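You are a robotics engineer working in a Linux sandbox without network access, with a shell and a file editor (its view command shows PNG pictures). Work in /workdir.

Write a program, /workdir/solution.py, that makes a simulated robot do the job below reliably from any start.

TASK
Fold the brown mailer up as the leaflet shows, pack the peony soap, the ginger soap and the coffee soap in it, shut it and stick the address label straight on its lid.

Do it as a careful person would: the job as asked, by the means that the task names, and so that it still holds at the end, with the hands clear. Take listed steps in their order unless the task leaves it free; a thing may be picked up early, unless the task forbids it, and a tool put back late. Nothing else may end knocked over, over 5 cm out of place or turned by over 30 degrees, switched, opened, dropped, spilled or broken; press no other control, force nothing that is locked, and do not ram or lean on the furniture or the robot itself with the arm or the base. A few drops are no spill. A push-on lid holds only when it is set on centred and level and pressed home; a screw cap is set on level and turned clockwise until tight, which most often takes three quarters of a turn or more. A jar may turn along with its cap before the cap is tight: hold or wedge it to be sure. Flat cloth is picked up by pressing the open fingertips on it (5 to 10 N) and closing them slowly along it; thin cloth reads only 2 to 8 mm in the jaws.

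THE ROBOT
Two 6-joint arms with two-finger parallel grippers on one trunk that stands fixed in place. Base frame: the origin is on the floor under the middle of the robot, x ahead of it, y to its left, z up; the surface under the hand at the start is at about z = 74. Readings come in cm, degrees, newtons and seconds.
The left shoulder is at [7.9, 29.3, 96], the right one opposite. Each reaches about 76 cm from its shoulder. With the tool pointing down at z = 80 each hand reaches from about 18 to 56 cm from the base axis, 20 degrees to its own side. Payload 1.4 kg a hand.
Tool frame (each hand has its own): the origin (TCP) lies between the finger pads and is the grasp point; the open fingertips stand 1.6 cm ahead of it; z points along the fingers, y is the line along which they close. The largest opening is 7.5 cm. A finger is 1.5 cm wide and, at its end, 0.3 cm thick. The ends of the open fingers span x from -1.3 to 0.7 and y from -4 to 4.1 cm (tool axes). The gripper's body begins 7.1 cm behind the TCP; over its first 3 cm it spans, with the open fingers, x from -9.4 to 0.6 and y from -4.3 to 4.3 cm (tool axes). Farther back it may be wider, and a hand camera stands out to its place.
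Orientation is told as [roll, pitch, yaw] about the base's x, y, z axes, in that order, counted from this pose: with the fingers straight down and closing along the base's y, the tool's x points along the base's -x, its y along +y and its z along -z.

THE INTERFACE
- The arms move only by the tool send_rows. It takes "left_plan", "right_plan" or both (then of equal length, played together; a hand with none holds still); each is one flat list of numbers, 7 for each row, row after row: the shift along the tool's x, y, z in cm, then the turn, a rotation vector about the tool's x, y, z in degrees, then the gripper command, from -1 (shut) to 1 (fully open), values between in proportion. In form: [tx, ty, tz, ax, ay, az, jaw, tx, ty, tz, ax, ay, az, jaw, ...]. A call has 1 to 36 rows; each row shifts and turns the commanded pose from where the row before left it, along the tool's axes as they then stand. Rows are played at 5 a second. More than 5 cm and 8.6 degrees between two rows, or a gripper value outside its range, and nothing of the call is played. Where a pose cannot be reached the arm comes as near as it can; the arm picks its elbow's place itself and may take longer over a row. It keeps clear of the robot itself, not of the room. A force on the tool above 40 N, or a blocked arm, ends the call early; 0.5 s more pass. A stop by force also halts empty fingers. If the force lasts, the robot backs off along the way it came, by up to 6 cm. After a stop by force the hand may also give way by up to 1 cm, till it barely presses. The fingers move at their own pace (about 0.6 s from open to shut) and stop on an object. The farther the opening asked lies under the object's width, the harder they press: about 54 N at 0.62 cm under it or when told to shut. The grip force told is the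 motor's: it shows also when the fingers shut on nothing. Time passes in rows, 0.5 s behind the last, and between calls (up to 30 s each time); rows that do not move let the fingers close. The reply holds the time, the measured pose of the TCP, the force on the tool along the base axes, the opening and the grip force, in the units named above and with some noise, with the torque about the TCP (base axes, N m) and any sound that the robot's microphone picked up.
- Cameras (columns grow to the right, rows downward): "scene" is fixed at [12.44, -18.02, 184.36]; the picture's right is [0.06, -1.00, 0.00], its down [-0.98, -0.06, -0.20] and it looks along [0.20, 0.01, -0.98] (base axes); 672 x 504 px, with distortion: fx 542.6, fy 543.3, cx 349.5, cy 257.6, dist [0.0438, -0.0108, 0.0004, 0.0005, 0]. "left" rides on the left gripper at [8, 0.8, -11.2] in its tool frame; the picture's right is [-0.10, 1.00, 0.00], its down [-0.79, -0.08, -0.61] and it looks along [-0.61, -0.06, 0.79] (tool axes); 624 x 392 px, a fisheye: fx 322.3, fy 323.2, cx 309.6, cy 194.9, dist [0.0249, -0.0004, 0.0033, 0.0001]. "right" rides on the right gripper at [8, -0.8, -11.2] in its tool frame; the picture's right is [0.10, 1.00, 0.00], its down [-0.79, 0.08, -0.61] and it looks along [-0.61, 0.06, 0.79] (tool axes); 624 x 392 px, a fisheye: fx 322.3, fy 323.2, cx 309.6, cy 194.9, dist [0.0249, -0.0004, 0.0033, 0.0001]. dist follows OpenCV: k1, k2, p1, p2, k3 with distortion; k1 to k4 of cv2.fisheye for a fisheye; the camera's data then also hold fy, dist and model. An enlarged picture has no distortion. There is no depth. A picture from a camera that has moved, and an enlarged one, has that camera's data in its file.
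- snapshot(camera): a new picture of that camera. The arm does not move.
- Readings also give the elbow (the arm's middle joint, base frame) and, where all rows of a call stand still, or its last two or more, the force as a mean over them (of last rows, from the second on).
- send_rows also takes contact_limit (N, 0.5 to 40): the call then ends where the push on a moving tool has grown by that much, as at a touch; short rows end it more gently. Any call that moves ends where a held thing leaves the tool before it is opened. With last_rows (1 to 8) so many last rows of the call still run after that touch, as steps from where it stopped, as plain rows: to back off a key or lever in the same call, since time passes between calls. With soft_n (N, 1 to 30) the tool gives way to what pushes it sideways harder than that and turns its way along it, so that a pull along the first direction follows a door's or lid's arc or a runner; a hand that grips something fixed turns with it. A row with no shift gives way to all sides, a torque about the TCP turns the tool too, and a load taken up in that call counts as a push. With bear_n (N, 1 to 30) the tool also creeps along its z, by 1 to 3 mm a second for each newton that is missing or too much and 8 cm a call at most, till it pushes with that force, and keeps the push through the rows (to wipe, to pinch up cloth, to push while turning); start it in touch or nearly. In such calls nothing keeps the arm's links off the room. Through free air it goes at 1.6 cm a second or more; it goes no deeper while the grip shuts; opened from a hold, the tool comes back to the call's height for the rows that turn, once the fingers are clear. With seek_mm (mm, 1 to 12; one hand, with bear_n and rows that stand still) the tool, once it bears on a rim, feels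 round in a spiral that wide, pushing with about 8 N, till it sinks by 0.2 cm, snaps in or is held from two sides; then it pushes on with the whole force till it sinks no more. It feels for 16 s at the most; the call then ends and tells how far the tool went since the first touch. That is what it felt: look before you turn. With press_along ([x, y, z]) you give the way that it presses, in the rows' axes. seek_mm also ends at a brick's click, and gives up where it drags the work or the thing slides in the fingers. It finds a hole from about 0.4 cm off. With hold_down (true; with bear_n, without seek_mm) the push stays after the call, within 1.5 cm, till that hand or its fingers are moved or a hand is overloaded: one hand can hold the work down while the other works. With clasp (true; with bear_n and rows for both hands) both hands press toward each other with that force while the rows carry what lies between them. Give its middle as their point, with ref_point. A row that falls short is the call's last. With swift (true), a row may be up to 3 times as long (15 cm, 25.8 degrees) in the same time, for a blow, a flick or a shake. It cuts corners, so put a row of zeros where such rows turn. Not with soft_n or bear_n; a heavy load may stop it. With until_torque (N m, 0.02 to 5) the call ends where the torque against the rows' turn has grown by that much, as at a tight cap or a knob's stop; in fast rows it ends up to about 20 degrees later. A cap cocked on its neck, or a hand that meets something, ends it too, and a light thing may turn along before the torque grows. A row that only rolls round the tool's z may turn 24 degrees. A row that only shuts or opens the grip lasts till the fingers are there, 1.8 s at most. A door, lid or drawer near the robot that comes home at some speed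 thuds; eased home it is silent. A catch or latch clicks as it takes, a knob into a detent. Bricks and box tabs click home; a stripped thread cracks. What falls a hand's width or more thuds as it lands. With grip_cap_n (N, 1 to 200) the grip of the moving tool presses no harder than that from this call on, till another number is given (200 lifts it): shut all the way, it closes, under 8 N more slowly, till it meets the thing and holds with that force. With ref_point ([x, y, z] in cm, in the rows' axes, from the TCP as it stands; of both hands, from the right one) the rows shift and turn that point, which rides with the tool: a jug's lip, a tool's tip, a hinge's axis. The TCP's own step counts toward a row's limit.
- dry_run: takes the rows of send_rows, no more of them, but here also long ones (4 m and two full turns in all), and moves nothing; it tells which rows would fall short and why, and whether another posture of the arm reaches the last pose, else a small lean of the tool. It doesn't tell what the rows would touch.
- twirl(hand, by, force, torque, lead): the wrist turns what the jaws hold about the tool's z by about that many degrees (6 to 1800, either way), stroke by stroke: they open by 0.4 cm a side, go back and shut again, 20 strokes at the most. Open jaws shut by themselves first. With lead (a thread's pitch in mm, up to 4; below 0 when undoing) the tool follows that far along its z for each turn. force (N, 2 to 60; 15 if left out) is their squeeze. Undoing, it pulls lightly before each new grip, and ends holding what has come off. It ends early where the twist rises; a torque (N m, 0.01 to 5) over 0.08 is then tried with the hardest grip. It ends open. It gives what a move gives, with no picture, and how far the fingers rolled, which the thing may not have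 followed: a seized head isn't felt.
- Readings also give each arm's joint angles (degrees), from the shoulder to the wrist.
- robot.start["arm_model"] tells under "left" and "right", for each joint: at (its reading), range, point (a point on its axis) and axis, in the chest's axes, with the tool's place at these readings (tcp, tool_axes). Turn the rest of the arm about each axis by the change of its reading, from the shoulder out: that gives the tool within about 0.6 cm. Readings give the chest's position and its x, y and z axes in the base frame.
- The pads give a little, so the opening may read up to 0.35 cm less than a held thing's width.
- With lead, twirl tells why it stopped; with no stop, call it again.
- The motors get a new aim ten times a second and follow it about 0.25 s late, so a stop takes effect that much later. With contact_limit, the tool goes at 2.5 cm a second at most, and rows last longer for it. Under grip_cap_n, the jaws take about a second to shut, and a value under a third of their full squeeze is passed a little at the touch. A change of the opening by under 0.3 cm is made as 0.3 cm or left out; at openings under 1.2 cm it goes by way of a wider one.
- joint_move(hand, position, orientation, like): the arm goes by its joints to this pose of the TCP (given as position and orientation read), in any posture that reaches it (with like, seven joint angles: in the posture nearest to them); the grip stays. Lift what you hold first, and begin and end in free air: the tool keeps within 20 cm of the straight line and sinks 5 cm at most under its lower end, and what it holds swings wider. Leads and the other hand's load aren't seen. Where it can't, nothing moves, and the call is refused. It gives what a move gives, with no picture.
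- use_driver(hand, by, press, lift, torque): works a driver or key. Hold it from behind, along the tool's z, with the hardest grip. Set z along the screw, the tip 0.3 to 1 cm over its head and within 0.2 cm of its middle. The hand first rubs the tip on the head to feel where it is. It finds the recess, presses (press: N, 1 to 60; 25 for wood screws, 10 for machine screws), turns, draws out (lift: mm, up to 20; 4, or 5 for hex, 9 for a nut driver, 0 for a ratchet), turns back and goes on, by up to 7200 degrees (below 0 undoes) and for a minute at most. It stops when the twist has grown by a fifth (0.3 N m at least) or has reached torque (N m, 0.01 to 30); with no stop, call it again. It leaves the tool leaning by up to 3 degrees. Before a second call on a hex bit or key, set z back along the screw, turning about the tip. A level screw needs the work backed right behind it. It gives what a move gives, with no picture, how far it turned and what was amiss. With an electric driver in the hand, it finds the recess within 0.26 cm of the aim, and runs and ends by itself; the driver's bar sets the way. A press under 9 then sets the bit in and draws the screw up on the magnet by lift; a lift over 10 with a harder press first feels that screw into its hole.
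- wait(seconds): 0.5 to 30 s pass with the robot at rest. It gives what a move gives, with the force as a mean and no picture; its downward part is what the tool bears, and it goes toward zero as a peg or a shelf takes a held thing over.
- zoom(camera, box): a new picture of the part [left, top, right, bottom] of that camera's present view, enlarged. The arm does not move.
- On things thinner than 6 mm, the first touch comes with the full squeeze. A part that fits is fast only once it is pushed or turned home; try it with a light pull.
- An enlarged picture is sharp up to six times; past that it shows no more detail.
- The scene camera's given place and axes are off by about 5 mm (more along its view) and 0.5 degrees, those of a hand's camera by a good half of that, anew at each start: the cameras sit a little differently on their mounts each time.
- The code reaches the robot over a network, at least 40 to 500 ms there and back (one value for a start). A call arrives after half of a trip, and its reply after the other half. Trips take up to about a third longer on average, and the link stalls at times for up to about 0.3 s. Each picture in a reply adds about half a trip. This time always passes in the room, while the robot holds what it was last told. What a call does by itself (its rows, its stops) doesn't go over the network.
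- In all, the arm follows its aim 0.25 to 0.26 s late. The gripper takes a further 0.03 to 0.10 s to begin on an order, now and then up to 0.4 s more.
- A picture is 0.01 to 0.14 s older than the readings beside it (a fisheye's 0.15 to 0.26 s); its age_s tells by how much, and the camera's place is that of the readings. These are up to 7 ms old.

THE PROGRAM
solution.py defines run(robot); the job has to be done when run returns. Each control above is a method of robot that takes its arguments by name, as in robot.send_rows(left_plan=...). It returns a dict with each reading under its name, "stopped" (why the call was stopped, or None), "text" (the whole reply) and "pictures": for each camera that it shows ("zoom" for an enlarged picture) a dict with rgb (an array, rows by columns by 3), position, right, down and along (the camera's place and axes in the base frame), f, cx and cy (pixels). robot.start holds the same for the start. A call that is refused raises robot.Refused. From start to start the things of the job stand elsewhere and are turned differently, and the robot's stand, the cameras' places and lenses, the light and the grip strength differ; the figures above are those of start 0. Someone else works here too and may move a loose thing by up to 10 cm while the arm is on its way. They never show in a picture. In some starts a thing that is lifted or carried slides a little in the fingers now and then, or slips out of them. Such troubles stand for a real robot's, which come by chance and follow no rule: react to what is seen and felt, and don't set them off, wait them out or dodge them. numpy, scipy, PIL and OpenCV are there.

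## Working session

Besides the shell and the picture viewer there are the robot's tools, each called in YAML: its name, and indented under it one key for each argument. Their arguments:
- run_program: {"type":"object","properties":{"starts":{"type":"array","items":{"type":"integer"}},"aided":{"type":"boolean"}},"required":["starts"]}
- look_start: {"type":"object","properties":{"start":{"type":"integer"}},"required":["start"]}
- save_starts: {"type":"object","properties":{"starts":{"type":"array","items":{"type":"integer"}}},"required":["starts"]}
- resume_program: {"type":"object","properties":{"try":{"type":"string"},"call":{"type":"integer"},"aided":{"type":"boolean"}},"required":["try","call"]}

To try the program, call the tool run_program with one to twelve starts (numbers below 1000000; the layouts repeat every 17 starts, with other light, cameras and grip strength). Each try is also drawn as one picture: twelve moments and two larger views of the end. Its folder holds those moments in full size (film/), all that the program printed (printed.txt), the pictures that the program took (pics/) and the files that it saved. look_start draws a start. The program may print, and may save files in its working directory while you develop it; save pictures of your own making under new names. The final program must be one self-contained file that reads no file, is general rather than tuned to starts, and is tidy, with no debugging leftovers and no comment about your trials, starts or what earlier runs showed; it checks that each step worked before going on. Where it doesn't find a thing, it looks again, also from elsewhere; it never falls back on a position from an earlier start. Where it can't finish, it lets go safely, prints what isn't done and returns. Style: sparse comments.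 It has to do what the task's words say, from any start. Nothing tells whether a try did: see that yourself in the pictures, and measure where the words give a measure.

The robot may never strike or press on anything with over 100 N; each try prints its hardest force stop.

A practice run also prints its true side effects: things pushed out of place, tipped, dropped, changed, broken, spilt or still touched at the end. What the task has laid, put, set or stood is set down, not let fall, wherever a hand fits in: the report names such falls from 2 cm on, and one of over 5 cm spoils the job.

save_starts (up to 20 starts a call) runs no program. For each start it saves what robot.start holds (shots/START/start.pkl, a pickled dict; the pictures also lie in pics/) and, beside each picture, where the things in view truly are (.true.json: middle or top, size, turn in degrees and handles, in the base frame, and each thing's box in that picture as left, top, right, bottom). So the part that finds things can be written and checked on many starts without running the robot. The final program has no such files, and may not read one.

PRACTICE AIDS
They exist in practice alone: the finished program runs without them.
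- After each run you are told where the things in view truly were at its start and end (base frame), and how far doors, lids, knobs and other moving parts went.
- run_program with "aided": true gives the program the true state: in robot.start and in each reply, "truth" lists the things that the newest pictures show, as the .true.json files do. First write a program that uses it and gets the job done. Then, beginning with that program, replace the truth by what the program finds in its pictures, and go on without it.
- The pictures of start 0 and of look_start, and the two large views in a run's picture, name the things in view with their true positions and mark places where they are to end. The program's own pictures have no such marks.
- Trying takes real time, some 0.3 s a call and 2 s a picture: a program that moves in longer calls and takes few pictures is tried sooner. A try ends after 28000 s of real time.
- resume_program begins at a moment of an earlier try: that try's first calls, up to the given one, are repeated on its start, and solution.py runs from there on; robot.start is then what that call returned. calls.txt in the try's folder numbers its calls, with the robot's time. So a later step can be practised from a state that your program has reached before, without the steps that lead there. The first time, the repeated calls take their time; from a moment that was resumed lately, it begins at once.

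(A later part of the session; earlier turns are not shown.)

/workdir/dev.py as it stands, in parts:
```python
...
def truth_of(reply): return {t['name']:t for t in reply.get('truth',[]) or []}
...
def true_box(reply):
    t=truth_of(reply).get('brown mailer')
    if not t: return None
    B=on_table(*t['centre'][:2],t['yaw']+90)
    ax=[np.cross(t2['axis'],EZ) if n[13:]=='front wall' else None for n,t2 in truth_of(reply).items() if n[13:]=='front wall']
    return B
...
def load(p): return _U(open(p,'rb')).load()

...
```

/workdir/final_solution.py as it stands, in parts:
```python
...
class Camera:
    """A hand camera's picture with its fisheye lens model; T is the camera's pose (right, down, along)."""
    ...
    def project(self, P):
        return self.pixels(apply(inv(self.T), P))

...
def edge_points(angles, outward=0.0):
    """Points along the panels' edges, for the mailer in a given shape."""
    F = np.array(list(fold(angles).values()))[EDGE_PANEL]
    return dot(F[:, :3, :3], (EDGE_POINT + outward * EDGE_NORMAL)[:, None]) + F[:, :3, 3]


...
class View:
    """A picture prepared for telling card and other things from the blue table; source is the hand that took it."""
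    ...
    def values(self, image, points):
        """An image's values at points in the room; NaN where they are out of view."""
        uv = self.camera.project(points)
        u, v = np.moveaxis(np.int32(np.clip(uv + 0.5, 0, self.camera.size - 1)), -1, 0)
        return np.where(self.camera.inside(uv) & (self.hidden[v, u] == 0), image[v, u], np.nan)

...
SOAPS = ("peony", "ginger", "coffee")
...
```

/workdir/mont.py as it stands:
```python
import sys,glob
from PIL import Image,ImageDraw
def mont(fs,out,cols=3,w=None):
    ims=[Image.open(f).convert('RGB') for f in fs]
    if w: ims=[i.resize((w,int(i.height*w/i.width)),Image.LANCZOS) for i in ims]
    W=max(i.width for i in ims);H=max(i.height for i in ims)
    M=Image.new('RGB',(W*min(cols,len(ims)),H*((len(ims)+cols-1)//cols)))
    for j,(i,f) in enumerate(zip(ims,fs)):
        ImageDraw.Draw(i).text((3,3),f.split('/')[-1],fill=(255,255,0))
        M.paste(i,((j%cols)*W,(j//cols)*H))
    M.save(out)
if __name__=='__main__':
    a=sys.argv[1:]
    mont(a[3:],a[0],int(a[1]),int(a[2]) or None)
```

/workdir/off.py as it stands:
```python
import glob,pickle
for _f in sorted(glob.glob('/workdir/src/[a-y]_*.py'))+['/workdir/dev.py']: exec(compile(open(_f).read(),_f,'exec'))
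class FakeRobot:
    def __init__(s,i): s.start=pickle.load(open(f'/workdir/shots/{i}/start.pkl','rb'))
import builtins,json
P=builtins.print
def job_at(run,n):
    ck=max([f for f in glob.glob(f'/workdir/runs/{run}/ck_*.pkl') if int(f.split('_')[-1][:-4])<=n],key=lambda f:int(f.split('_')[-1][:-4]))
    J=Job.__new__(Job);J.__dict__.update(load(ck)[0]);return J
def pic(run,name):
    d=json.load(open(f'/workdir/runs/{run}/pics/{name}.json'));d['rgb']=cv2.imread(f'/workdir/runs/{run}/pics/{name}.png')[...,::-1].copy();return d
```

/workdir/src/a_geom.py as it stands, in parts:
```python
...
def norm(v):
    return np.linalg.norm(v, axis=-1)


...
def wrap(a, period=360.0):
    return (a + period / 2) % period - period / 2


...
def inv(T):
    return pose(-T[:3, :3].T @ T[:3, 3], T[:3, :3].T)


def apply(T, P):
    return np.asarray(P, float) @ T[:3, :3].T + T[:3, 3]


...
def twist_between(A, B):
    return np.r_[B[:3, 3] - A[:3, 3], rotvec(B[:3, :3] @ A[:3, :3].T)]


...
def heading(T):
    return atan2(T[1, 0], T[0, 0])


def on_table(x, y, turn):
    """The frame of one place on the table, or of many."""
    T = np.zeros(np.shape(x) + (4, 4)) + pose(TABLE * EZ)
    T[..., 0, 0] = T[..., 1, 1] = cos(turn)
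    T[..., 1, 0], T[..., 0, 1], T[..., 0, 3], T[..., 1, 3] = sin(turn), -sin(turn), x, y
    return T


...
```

```bash
cd /workdir && cat > inbox.py <<'EOF'
exec(open('/workdir/off.py').read())
import sys
for f in sorted(glob.glob('runs/*/log.txt')):
    run=f.split('/')[1]
    if run[:3]<sys.argv[1]: continue
    L=open(f).read()
    if 'pressed' not in L: continue
    first=re.search(r'^pressed.*',L,re.M)[0]
    n0=int(re.findall(r'== call (\d+) t\d+ tuck',L)[0])
    before,after={},{}
    for lf in sorted(glob.glob(f'runs/{run}/look_*.pkl')):
        n=int(lf[-7:-4])
        if n<n0-90: continue
        try: r={'truth':load(lf)['truth']}
        except Exception as e: continue
        t=truth_of(r);B=true_box(r)
        if B is None: continue
        for k in SOAPS:
            s=t.get(k+' soap')
            if s:
                D=inv(B)@on_table(*s['centre'][:2],s['yaw'])
                if norm(D[:2,3])<9: (before if n<n0 else after)[k]=f"{k[0]}({D[0,3]:.1f},{D[1,3]:.1f},{wrap(heading(D),180):.0f})"
    print=P
    P(run,*before.values(),'|',*after.values(),'|',re.search(r'x\[.*?\]',first)[0],re.findall(r' L\d+',first))
EOF
python3 inbox.py 085; python3 mont.py /tmp/m.png 2 624 runs/096_start19/pics/138_left.png runs/096_start19/pics/144_left.png runs/096_start19/pics/146_left.png runs/096_start19/pics/154_left.png; ls runs/096_start19/pics | sed -n '/^13/,/^15/p' | grep png | tr '\n' ' '
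```

```text
085_start1 p(1.0,5.8,0) g(0.9,0.3,0) c(0.7,-5.6,-1) | p(1.1,5.9,-1) g(1.0,0.3,0) c(0.8,-5.6,0) | x[ 5. -7. -21.] [' L79']
086_start3 p(-0.1,5.4,1) g(1.2,0.2,-2) c(0.7,-5.8,1) | p(0.0,5.4,0) g(1.3,0.2,-2) c(0.8,-5.9,1) | x[ 2. -4. -18.] [' L92']
087_start0 p(0.3,5.3,-2) g(0.3,0.6,-3) c(0.6,-5.3,-1) | p(0.4,5.5,-1) g(0.6,0.7,-2) c(1.0,-5.3,1) | x[ 6. -7. -24.] [' L92']
087_start1 p(0.4,5.6,-2) g(1.3,0.8,-4) c(0.8,-5.1,-2) | p(0.2,5.8,-2) g(1.0,0.9,-4) c(0.7,-5.0,-1) | x[ 6. -7. -21.] [' L92']
087_start4 p(0.1,5.3,-1) g(0.8,0.7,-1) c(1.0,-5.4,0) | p(0.4,5.4,-1) g(1.1,0.7,-1) c(1.2,-5.4,0) | x[ 5. -5. -20.] [' L92']
087_start6 p(0.3,5.3,0) g(1.1,0.3,-6) c(0.7,-5.5,-2) | p(0.4,5.3,1) g(1.3,0.3,-6) c(0.8,-5.7,-1) | x[ 3. -6. -20.] [' L92']
088_start2 p(0.8,5.5,0) g(0.5,0.4,-2) c(0.6,-5.6,-1) | p(0.8,5.8,-1) g(0.5,0.5,-3) c(0.6,-5.6,0) | x[ 6. -7. -26.] [' L92']
088_start5 p(0.8,5.1,-1) g(0.9,-0.1,-3) c(0.8,-6.0,-1) | p(0.8,5.2,-1) g(1.0,0.1,-3) c(0.9,-5.9,-1) | x[ 6. -8. -23.] [' L92']
089_start12 p(1.3,5.3,-2) g(1.4,0.2,-3) c(0.6,-5.6,-1) | p(1.5,5.5,-3) g(1.6,0.4,-3) c(0.8,-5.7,-1) | x[ 5. -6. -21.] [' L92']
089_start7 p(1.0,5.4,-4) g(1.6,0.6,0) c(0.6,-5.5,-1) | p(1.1,5.5,-4) g(1.7,0.5,0) c(0.7,-5.6,-1) | x[ 4. -6. -20.] [' L92']
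089_start8 p(0.5,5.1,2) g(0.8,-0.1,-3) c(0.6,-5.9,-1) | p(0.5,5.2,2) g(0.8,-0.0,-3) c(0.6,-5.9,-1) | x[ 4. -6. -20.] [' L92']
091_start10 p(0.3,5.2,-1) g(1.2,0.0,-3) c(0.6,-5.9,-2) | p(0.4,5.2,-2) g(1.4,0.0,-3) c(0.7,-6.0,-2) | x[ 0. -3. -16.] [' L79']
091_start11 p(1.1,5.2,-1) g(1.3,0.2,-2) c(0.7,-5.5,-1) | p(1.2,5.2,0) g(1.4,0.3,-2) c(0.8,-5.6,0) | x[ 6. -7. -22.] [' L92']
091_start9 p(0.9,5.2,-2) g(0.9,-0.1,-4) c(0.6,-6.0,-1) | p(1.4,5.5,-3) g(1.2,0.2,-4) c(1.0,-5.7,-1) | x[ 4. -6. -21.] [' L79']
093_start13 p(0.8,5.4,0) g(1.2,0.4,-2) c(0.8,-5.5,-1) | p(0.9,5.6,-1) g(1.3,0.4,-3) c(0.8,-5.5,-1) | x[ 4. -5. -20.] [' L92']
093_start14 p(1.0,5.2,-1) g(1.8,0.2,-2) c(0.6,-6.0,0) | p(1.1,2.5,-12) g(0.7,-2.4,-7) c(-0.7,-7.3,-1) | x[ 1. -2. -15.] [' L79']
093_start15 p(0.8,5.2,1) g(1.1,-0.2,-3) c(0.5,-6.0,-2) | p(1.1,5.5,-2) g(1.5,-0.1,-6) c(0.6,-6.4,-5) | x[ 4. -6. -21.] [' L77']
093_start16 p(1.0,5.2,-2) g(1.5,0.0,-4) c(0.8,-5.9,-1) | p(1.0,5.4,-2) g(1.4,0.1,-4) c(1.0,-5.8,0) | x[ 4. -6. -21.] [' L92']
095_start17 p(0.8,5.4,-1) g(1.3,0.2,-4) c(0.8,-5.8,0) | p(0.9,5.4,-2) g(1.3,0.1,-4) c(0.7,-6.0,-1) | x[ 2. -3. -24.] [' L92']
095_start21 p(0.6,5.0,0) g(1.1,0.1,0) c(0.8,-5.9,0) | p(0.7,5.0,-1) g(1.1,0.0,0) c(0.7,-6.0,0) | x[ 1. -1. -1.] [' L92']
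095_start23 p(1.0,5.1,-1) g(1.3,0.1,-6) c(0.6,-5.8,-2) | p(1.0,5.2,-1) g(1.2,0.2,-6) c(0.5,-5.9,-1) | x[ 1. -3. -24.] [' L92']
096_start20 p(0.7,5.4,-3) g(1.3,0.3,-2) c(0.6,-5.6,-1) | p(1.0,5.4,-3) g(1.5,0.3,-2) c(0.8,-5.7,0) | x[ 1. -3. -24.] [' L92']
096_start22 p(1.1,5.3,1) g(1.2,0.3,-3) c(0.5,-5.7,-1) | p(1.2,5.3,0) g(1.3,0.2,-4) c(0.5,-5.9,-1) | x[ 0. -1. -2.] [' L92']
096_start24 p(0.9,4.9,-1) g(1.5,-0.0,-3) c(0.4,-6.1,-2) | p(1.1,4.9,-2) g(1.7,0.0,-3) c(0.7,-5.5,-2) | x[ 0. -0. -1.] [' L78']
096_start27 p(0.4,5.2,-1) g(1.7,0.3,-5) c(0.3,-5.6,-1) | p(0.5,5.3,-1) g(1.6,0.3,-5) c(0.3,-5.6,0) | x[ 1. -3. -24.] [' L92']
096_start28 p(0.7,5.4,-1) g(1.0,0.6,-4) c(0.4,-5.2,0) | p(0.4,5.6,0) g(0.9,0.6,-3) c(0.5,-5.4,2) | x[ 2. -2. -5.] [' L92']
096_start32 p(0.6,5.1,-1) g(0.8,0.3,-4) c(0.4,-5.6,-1) | p(0.8,5.1,-1) g(0.9,0.3,-3) c(0.6,-5.6,0) | x[ 2. -3. -6.] [' L92']
096_start48 p(1.1,5.4,0) g(1.4,0.2,-2) c(1.0,-5.7,0) | p(1.3,5.6,-1) g(1.5,0.2,-2) c(1.2,-5.8,0) | x[ 2. -3. -24.] [' L92']
132_left.png 134_left.png 143_left.png 146_left.png Traceback (most recent call last):
  File "/workdir/mont.py", line 14, in <module>
    mont(a[3:],a[0],int(a[1]),int(a[2]) or None)
    ~~~~^^^^^^^^^^^^^^^^^^^^^^^^^^^^^^^^^^^^^^^^
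  File "/workdir/mont.py", line 4, in mont
    ims=[Image.open(f).convert('RGB') for f in fs]
         ~~~~~~~~~~^^^
    fp = builtins.open(filename, "rb")
FileNotFoundError: [Errno 2] No such file or directory: 'runs/096_start19/pics/138_left.png'
```

```bash
cd /workdir && for r in runs/096_start{24,20,28,32,48} runs/095_start21; do grep -h '^slot' $r/log.txt | cut -c1-110; echo; done; ls runs/096_start19/pics | grep png | tr '\n' ' '
```

```text
slot l[-1.2 4.8 1.3] e[-0.2 -0.1 0.2][-0. 0. -1.] x[ 1. 0. -3.] w4.5 g30 M[0.1 0.2] -0 L-3 
slot l[ 0.9 -0.5 1.7] e[ 0.1 -0.5 0.9][-0. -0. -0.] x[ 3. -1. -7.] w4.5 g27 M[0.2 0. ] -0  
slot l[ 0.8 -0.9 1.7] e[-0. -0.9 1. ][-1. -0. -1.] x[ 3. -0. -7.] w4.5 g27 M[0.2 0. ] -0  
slot l[ 0.6 -6.3 1.4] e[-0.2 -1.4 0.3][-2. -0. -1.] x[ 1. 1. -2.] w4.6 g29 M[0.2 0.1] 0  

slot l[0.7 4.9 1.4] e[-0.1 -0. 0.3][-0. -0. 0.] x[ 1. 0. -3.] w4.6 g28 M[ 0.4 -0.3] 1  
slot l[ 0.8 -0.4 1.2] e[-0. -0.4 0.5][-0. -0. -0.] x[ 2. -1. -6.] w4.5 g28 M[ 0.3 -0.3] 1  
slot l[ 0.7 -5.7 1.6] e[-0.1 -0.8 0.5][-1. -0. -1.] x[ 2. -1. -4.] w4.6 g28 M[ 0.3 -0.4] 1  

slot l[-1.1 4.8 1.5] e[-0.1 -0.1 0.3][-0. -0. -0.] x[ 1. 0. -3.] w4.6 g28 M[-0. 0.] -1  
slot l[ 0.6 -0.4 1.2] e[-0.2 -0.4 0.5][-0. -0. -0.] x[ 3. -1. -6.] w4.6 g28 M[-0.1 0.1] 0  
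slot l[ 0.6 -5.3 1.5] e[-0.2 -0.4 0.4][-0. -0. -0.] x[ 2. -2. -6.] w4.6 g28 M[-0.1 -0. ] -0  

slot l[-1.3 4.9 1.6] e[-0.3 -0. 0.5][ 0. 0. -0.] x[ 1. 0. -4.] w4.5 g27 M[0.5 0. ] -1  
slot l[ 0.5 -0.7 1.5] e[-0.3 -0.7 0.8][-0. 0. -0.] x[ 4. -1. -9.] w4.5 g26 M[0.5 0. ] 1  
slot l[ 0.4 -5.5 1.7] e[-0.4 -0.6 0.6][-1. -0. -1.] x[ 3. -2. -7.] w4.5 g26 M[ 0.5 -0. ] 0  

slot l[0.8 4.9 1.6] e[-0. 0. 0.5][-0. 0. -0.] x[ 2. -0. -3.] w4.6 g26 M[ 0.2 -0. ] 0  
slot l[ 0.8 -0.3 0.9] e[-0. -0.3 0.2][-0. 0. -0.] x[ 2. -1. -4.] w4.5 g27 M[ 0.2 -0. ] 0  
slot l[ 0.6 -5.6 1.6] e[-0.2 -0.8 0.5][-1. -0. -1.] x[ 3. -1. -5.] w4.5 g27 M[ 0.1 -0.1] 0  

slot l[0.6 5.2 1.5] e[-0.2 0.3 0.4][0. 0. 0.] x[ 2. 0. -3.] w4.5 g28 M[0.6 0.2] -1  
slot l[ 0.8 -0.6 1.7] e[ 0. -0.6 0.9][-1. -0. -0.] x[ 5. -1. -10.] w4.5 g27 M[0.5 0.1] -1  
slot l[ 0.8 -1. 1.7] e[-0. -1. 1.][-2. -0. -1.] x[ 4. -0. -8.] w4.5 g27 M[0.5 0.1] -1  
slot l[ 2.5 -5.8 1.9] e[ 0.2 -0.9 0.8][-2. -1. -1.] x[ 2. -0. -3.] w4.5 g29 M[0.6 0. ] -1  

000_left.png 000_right.png 000_scene.png 003_left.png 004_right.png 007_left.png 008_right.png 011_left.png 012_right.png 015_left.png 016_right.png 021_left.png 032_left.png 043_left.png 054_left.png 055_right.png 061_left.png 062_right.png 065_left.png 066_right.png 072_left.png 073_right.png 076_left.png 077_right.png 083_left.png 084_right.png 087_left.png 088_right.png 094_left.png 095_right.png 097_left.png 098_right.png 104_left.png 105_right.png 108_left.png 109_right.png 111_left.png 112_right.png 114_left.png 115_right.png 118_left.png 119_right.png 122_left.png 132_left.png 134_left.png 143_left.png 146_left.png 152_left.png 155_left.png 157_left.png 166_left.png 168_left.png 171_left.png 172_right.png 175_left.png 177_left.png 186_left.png 189_left.png 197_left.png 200_left.png 201_right.png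 204_left.png 213_left.png 215_left.png 216_right.png 221_left.png 222_right.png 226_left.png 228_left.png 229_right.png 232_left.png 
```

```bash
cd /workdir && cut -c1-200 runs/096_start19/log.txt | awk '/right back ear flap/{p=1} p' | head -32; cat > /tmp/t.py <<'EOF'
exec(open('/workdir/off.py').read())
ims=[]
for n in (126,134,138,144):
    fs=sorted(glob.glob('runs/096_start19/look_*.pkl'));f=min(fs,key=lambda f:abs(int(f[-7:-4])-n));P(f)
    d=load(f)
    for h,p in d['raw'].items(): ims.append(p['rgb'])
ims=ims[:4]
cv2.imwrite('/tmp/m.png',np.vstack([np.hstack(ims[:2]),np.hstack(ims[2:4])])[...,::-1])
EOF
python3 /tmp/t.py
```

```text
* the right back ear flap would not lift way 4 ease 14 at [41.22 16.82 5.63] M[ 0.6 -0.1] 0  
  look126 0.02 [41.2 16.8  5.6] [ 0.6 -0.   0.4] 
  look126 0.30 [43.9 16.6  5.6] [-2.1  0.2  0.4] 
seek 0.18 0.24 M[-2.1 0.4] 0  
== call 126 t347 NOT DONE
plan M[-2.1 0.4] 0  
* the right back ear flap would not lift way 5 ease 14 at [43.88 16.64 5.59] M[-2.1 0.4] 0  
  look128 0.24 [43.9 16.6  5.5] [-2.1  0.2  0.5] 
  look128 0.21 [46.6 19.3 -2.1] [-4.8 -2.5  8.1] 
seek 0.19 0.20 M[-2.1 0.4] 1  
clamp l[ 8.5 -13.6 1.1] e[-0.1 -0. 1. ][ 1. -0. -1.] x[ 2. -1. -18.] w5.1 g4 M[-1.9 -0.3] 1  
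rolled l[ 8.1 -11.9 3. ] e[-0.5 0.2 0.6][-1. 1. -1.] x[ 2. -3. -13.] w4.8 g12 M[-1.9 -0.4] 1 rbe57 
  look136 0.34 [44.1 16.4  5.3] [-1.9 -0.8  1.7] rbe32/25
  look136 0.19 [46.2 19.3 -0.9] [-4.  -3.7  7.9] rbe-1/25
seek 0.24 0.25 M[-1.9 -0.6] 2 rbe25 
== call 136 t372 ok
plan M[-1.9 -0.6] 2  
* the right inner flap would not lift way 5 ease 14 at [44.06 16.38 5.31] M[-1.9 -0.6] 2  
  look138 0.10 [44.  16.4  5.2] [-1.8 -0.9  1.8] rbe32/25
  look138 0.17 [46.  15.   4.8] [-3.8  0.5  2.2] rbe32/25
seek 0.19 0.19 M[-3.8 0.8] 2  
== call 138 t380 NOT DONE
plan [[36.0, 6.0, 5.0], [37.5, 12.0, -10.0], [39.0, 24.0, 5.0], [43.5, 16.0, 5.0]] M[-3.8 0.8] 2  
  look141 0.04 [46.  15.   4.9] [-3.8  0.5  2.1] rbe32/25
  look141 0.85 [42.1 15.8  5.6] [ 0.1 -0.3  1.4] rbe31/25
seek 0.58 0.81 M[ 0.1 -0.3] 1  
plan M[ 0.1 -0.3] 1  
* the right inner flap would not lift way 5 ease 13 at [42.1 15.78 5.61] M[ 0.1 -0.3] 1  
  look144 0.03 [42.1 15.8  5.6] [ 0.1 -0.3  1.4] rbe31/25
  look144 0.22 [44.2 15.   5.2] [-2.   0.5  1.8] rbe31/25
seek 0.24 0.24 M[-1.9 0.7] 2  
== call 144 t402 NOT DONE
runs/096_start19/look_126.pkl
runs/096_start19/look_136.pkl
runs/096_start19/look_138.pkl
runs/096_start19/look_144.pkl
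```

View /tmp/m.png

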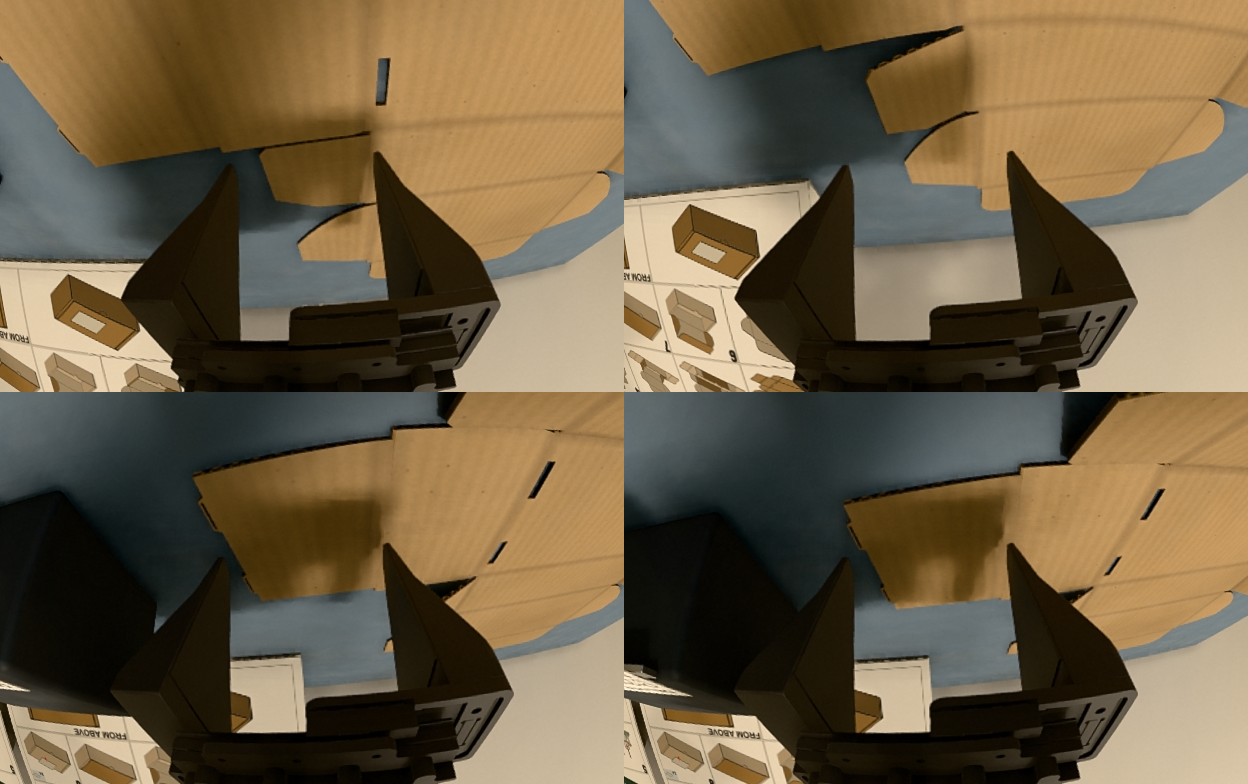

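```bash
cd /workdir && cut -c1-170 runs/096_start19/log.txt | head -95 | grep -v "^seek\|^plan"; cat > /tmp/t.py <<'EOF'
exec(open('/workdir/off.py').read())
ims=[]
for n in (126,144):
    d=load(f'runs/096_start19/look_{n}.pkl');T=d['track']
    for h,p in d['raw'].items():
        v=View(h,p,T.arms);im=np.ascontiguousarray(p['rgb'].copy())
        for uv in v.camera.project(apply(T.place,edge_points(T.angles))): cv2.circle(im,tuple(np.int32(uv)),1,(0,255,0),-1)
        ims.append(im)
        P(n,'q',v.q,'err',T.arms[h].error,'sd',np.sqrt(np.diag(T.cov))[T.BLOCK[h]],sep='\n')
        P(twist_between(Camera(p).T,v.camera.T))
cv2.imwrite('/tmp/m.png',np.hstack(ims[:2])[...,::-1])
EOF
python3 /tmp/t.py
```

```text
  look10 0.90 [  51.    20.1 -112.6] [0.  0.2 1.6] 
found [  50.98   20.09 -112.59] {'ginger': array([42.4, 44.2, 85.8]), 'coffee': array([52.9, 40.2, 80.4]), 'peony': array([30. , 47.1, 10. ])} [ 38.08 -21.17  -0.91] 24.5
== call 13 t27 survey
coffee (0, 15, 0, 0, 0) [0.03 0.07 0.8 ] 0.91 M[-0.2 -0.1] 2  
soap l[-19.5 -6. 0.6] e[-0.1 -0.1 -0.2][ 0. -0. -0.] x[ 0. -0. -1.] w4.6 g27 M[-0.2 -0.1] 2  
laid [54.5 48. 0. ] l[-27.2 -7.8 0.7] e[-0.1 -0.3 0.3][-0. -0. 0.] x[-1. 1. -4.] w4.6 g26 M[-0.2 -0.1] 2  
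ginger (0, 15, 0, 0, 0) [-0.35 -0.3 0. ] 0.85 M[-0.2 -0.1] 2  
soap l[-18.8 -17.5 0.7] e[-0.2 -0.1 -0.1][-0. 0. -0.] x[ 0. 0. -1.] w4.6 g27 M[-0.2 -0.1] 2  
laid [40.5 48. 0. ] l[-21.8 -20.6 0.7] e[-0. -0.2 0.2][ 0. -0. -0.] x[-1. 1. -4.] w4.6 g28 M[-0.2 -0.1] 2  
peony (0, 4, 0, 0, 0) [-0.62 -0.34 -1.8 ] 0.82 M[-0.2 -0.1] 2  
soap l[-16.4 -30. 0.8] e[-0. 0.2 0. ][ 0. 0. -0.] x[ 0. -0. -1.] w4.5 g29 M[-0.2 -0.1] 2  
laid [ 30.5 46. -60. ] l[-15.9 -28.9 0.7] e[ 0.2 -0.1 0.3][-0. -0. 0.] x[-1. 0. -3.] w4.5 g28 M[-0.2 -0.1] 2  
  look41 0.88 [  50.8   20.4 -112.4] [ 0.2 -0.1  1.4] 
slid l[ -9.4 -10.6 0.9] e[-1. 1.1 0.6][3. 2. 0.] x[ 1. -3. -5.] w0.0 g44 r[10.6 -8.6 0.4] e[-0.1 0.1 0.1][ 1. 0. -0.] x[-4. -1. -8.] w0.0 g39 M[-2.1 -3.7] 30  
  look47 0.95 [ 48.6  24.  -83.6] [-0.4 -0.3  1.6] 
  look50 0.66 [ 48.3  23.8 -83.5] [-0.1 -0.1  1.5] 
slid l[ -2.9 -12.5 0.4] e[-0. 0.8 0.1][ 2. 0. -0.] x[ 2. -2. -5.] w0.0 g44 r[19.5 0. 0.1] e[ 0. 0.4 -0.2][ 1. 0. -0.] x[-0. -3. -5.] w0.0 g44 M[ 2.6 -3.4] 44  
  look56 0.94 [ 44.8  20.9 -40.6] [ 0.4 -0.1  0.6] 
  look59 0.53 [ 44.8  21.  -40.5] [ 0.4 -0.2  0.5] 
slid l[-9. 3.7 0.6] e[0.7 0.4 0.4][ 1. -2. 0.] x[-2. -2. -6.] w0.0 g44 r[12. 15.1 -0. ] e[ 0.1 0.6 -0.3][1. 0. 0.] x[ 2. -1. -6.] w0.0 g44 M[ 0.6 -3.9] 31  
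  look65 0.95 [ 42.5  17.7 -10.3] [ 0.3 -0.1  0.3] 
  look68 0.83 [ 42.6  17.7 -10.3] [ 0.2 -0.1  0.3] 
slid l[-4.4 11.5 0.4] e[0.7 0.1 0.1][ 0. -2. 0.] x[-2. -2. -4.] w0.0 g39 r[ 4.2 15.3 0. ] e[-0.4 0.4 -0.3][1. 1. 0.] x[ 2. -0. -5.] w0.0 g43 M[ 0.5 -1.4] 13  
  look74 0.94 [42.4 16.4  2.2] [ 0.4 -0.2  0.8] 
  look77 0.92 [42.4 16.4  2.3] [ 0.4 -0.2  0.7] 
slid l[-1.6 13.7 0.4] e[0.7 0.2 0.1][ 0. -2. -0.] x[-3. -1. -5.] w0.0 g40 r[ 1. 14.5 0. ] e[-0.5 0.3 -0.3][1. 1. 0.] x[ 2. 0. -4.] w0.0 g44 M[ 0.4 -0.5] 5  
  look83 0.95 [42.5 16.   6.1] [ 0.3 -0.1  0.9] 
  look86 0.94 [42.5 16.   6.1] [ 0.3 -0.1  0.9] 
  look89 0.97 [42.5 16.   6.1] [ 0.3 -0.1  0.9] 
  look92 0.95 [42.5 16.   6.2] [ 0.3 -0.1  0.8] 
  look95 0.97 [42.5 16.   6.2] [ 0.3 -0.1  0.8] 
== call 95 t258 calibrated
* the front flap would not lift way 5 ease 4 at [42.53 16.02 6.18] M[ 0.3 -0.1] 1  
  look98 0.98 [42.5 16.   6.2] [ 0.3 -0.1  0.8] 
clamp l[-9.6 -3.2 0.2] e[-0.2 0.3 0.1][1. 1. 0.] x[ 0. -1. -15.] w6.5 g6 M[ 0. -0.2] 1  
rolled l[-8. -3.7 3.3] e[ 0.3 -0.2 0.7][ 0. -0. 0.] x[ 0. -0. -15.] w6.2 g15 M[ 0. -0.2] 1 F47 
  look106 0.98 [41.9 16.1  5.2] [ 0.1 -0.2  0.8] 
== call 106 t288 ok
* the left back ear flap would not lift way 0 ease 14 at [41.88 16.09 5.21] M[ 0.1 -0.2] 1  
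  look108 0.72 [42.  16.2  4.7] [-0.  -0.3  1.3] 
clamp l[ 8.8 13.8 0.4] e[0.2 0.2 0.3][ 0. -0. 0.] x[ 0. -0. -15.] w5.1 g2 M[-0. 0.2] 1  
rolled l[ 9.1 12.4 3.1] e[0.5 0.2 0.7][ 1. 0. -1.] x[ -1. -1. -10.] w4.8 g10 M[-0. 0.2] 1 lbe56 
  look116 0.77 [42.  16.7  5.8] [-0.1 -0.2  0.2] 
== call 116 t315 ok
* the left inner flap would not lift way 0 ease 14 at [42.02 16.75 5.8 ] M[-0.1 -0.2] 0  
  look118 0.26 [42.  16.7  5.9] [-0.1 -0.2  0.1] lbe22/24
  look118 0.80 [41.3 16.4  5.7] [0.6 0.1 0.3] lbe22/24
clamp l[-0.2 22. 0.2] e[-0.2 0.1 0.1][0. 0. 0.] x[ 0. -0. -14.] w6.2 g10 M[0.5 0.3] 0  
rolled l[-0.1 20.4 3.4] e[-0.1 0.3 0.4][ 1. 1. -0.] x[ 1. -2. -10.] w6.1 g11 M[0.5 0.3] 0 li59 
  look124 0.84 [41.2 16.8  5.6] [ 0.6 -0.   0.4] 
== call 124 t338 ok
* the right back ear flap would not lift way 4 ease 14 at [41.22 16.82 5.63] M[ 0.6 -0.1] 0  
  look126 0.02 [41.2 16.8  5.6] [ 0.6 -0.   0.4] 
  look126 0.30 [43.9 16.6  5.6] [-2.1  0.2  0.4] 
== call 126 t347 NOT DONE
* the right back ear flap would not lift way 5 ease 14 at [43.88 16.64 5.59] M[-2.1 0.4] 0  
  look128 0.24 [43.9 16.6  5.5] [-2.1  0.2  0.5] 
  look128 0.21 [46.6 19.3 -2.1] [-4.8 -2.5  8.1] 
clamp l[ 8.5 -13.6 1.1] e[-0.1 -0. 1. ][ 1. -0. -1.] x[ 2. -1. -18.] w5.1 g4 M[-1.9 -0.3] 1  
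rolled l[ 8.1 -11.9 3. ] e[-0.5 0.2 0.6][-1. 1. -1.] x[ 2. -3. -13.] w4.8 g12 M[-1.9 -0.4] 1 rbe57 
126
q
[ 32.35  61.54  60.03  46.16 104.55  35.67]
err
[-0.02 -0.76  3.62 -3.58  0.2  -0.62 -0.71 -1.42 -0.61 -0.08  0.23 -0.01 -0.54 -0.12  0.39 -0.11  0.01 -0.06 -0.02 -0.01 -0.05 -0.23 -0.03  0.01  0.23  0.25 -0.08 -0.14  0.1  -0.06]
sd
[0.45 0.58 0.49 0.31 0.09 0.22 0.24 0.34 0.54 0.09 0.1  0.15 0.33 0.29 0.2  0.05 0.05 0.08 0.07 0.07 0.05 0.11 0.12 0.15 0.05 0.04 0.07 0.08 0.08 0.18]
[-0.24 -0.01  0.62 -1.55 -2.71 -0.49]
144
q
[ 47.44  61.86  59.74  47.21 111.14  49.86]
err
[-0.04 -0.84  3.73 -3.6   0.19 -0.68 -0.66 -1.44 -0.69 -0.09  0.23  0.03 -0.53 -0.13  0.47 -0.11  0.01 -0.05 -0.06  0.01 -0.14  0.09  0.28  0.01  0.22  0.24 -0.07 -0.15  0.09 -0.06]
sd
[0.45 0.57 0.48 0.31 0.09 0.22 0.23 0.34 0.54 0.09 0.1  0.15 0.33 0.29 0.2  0.05 0.05 0.08 0.06 0.06 0.05 0.11 0.12 0.12 0.05 0.04 0.07 0.08 0.07 0.18]
[-0.39 -0.24  0.66 -1.79 -1.81 -0.64]
```

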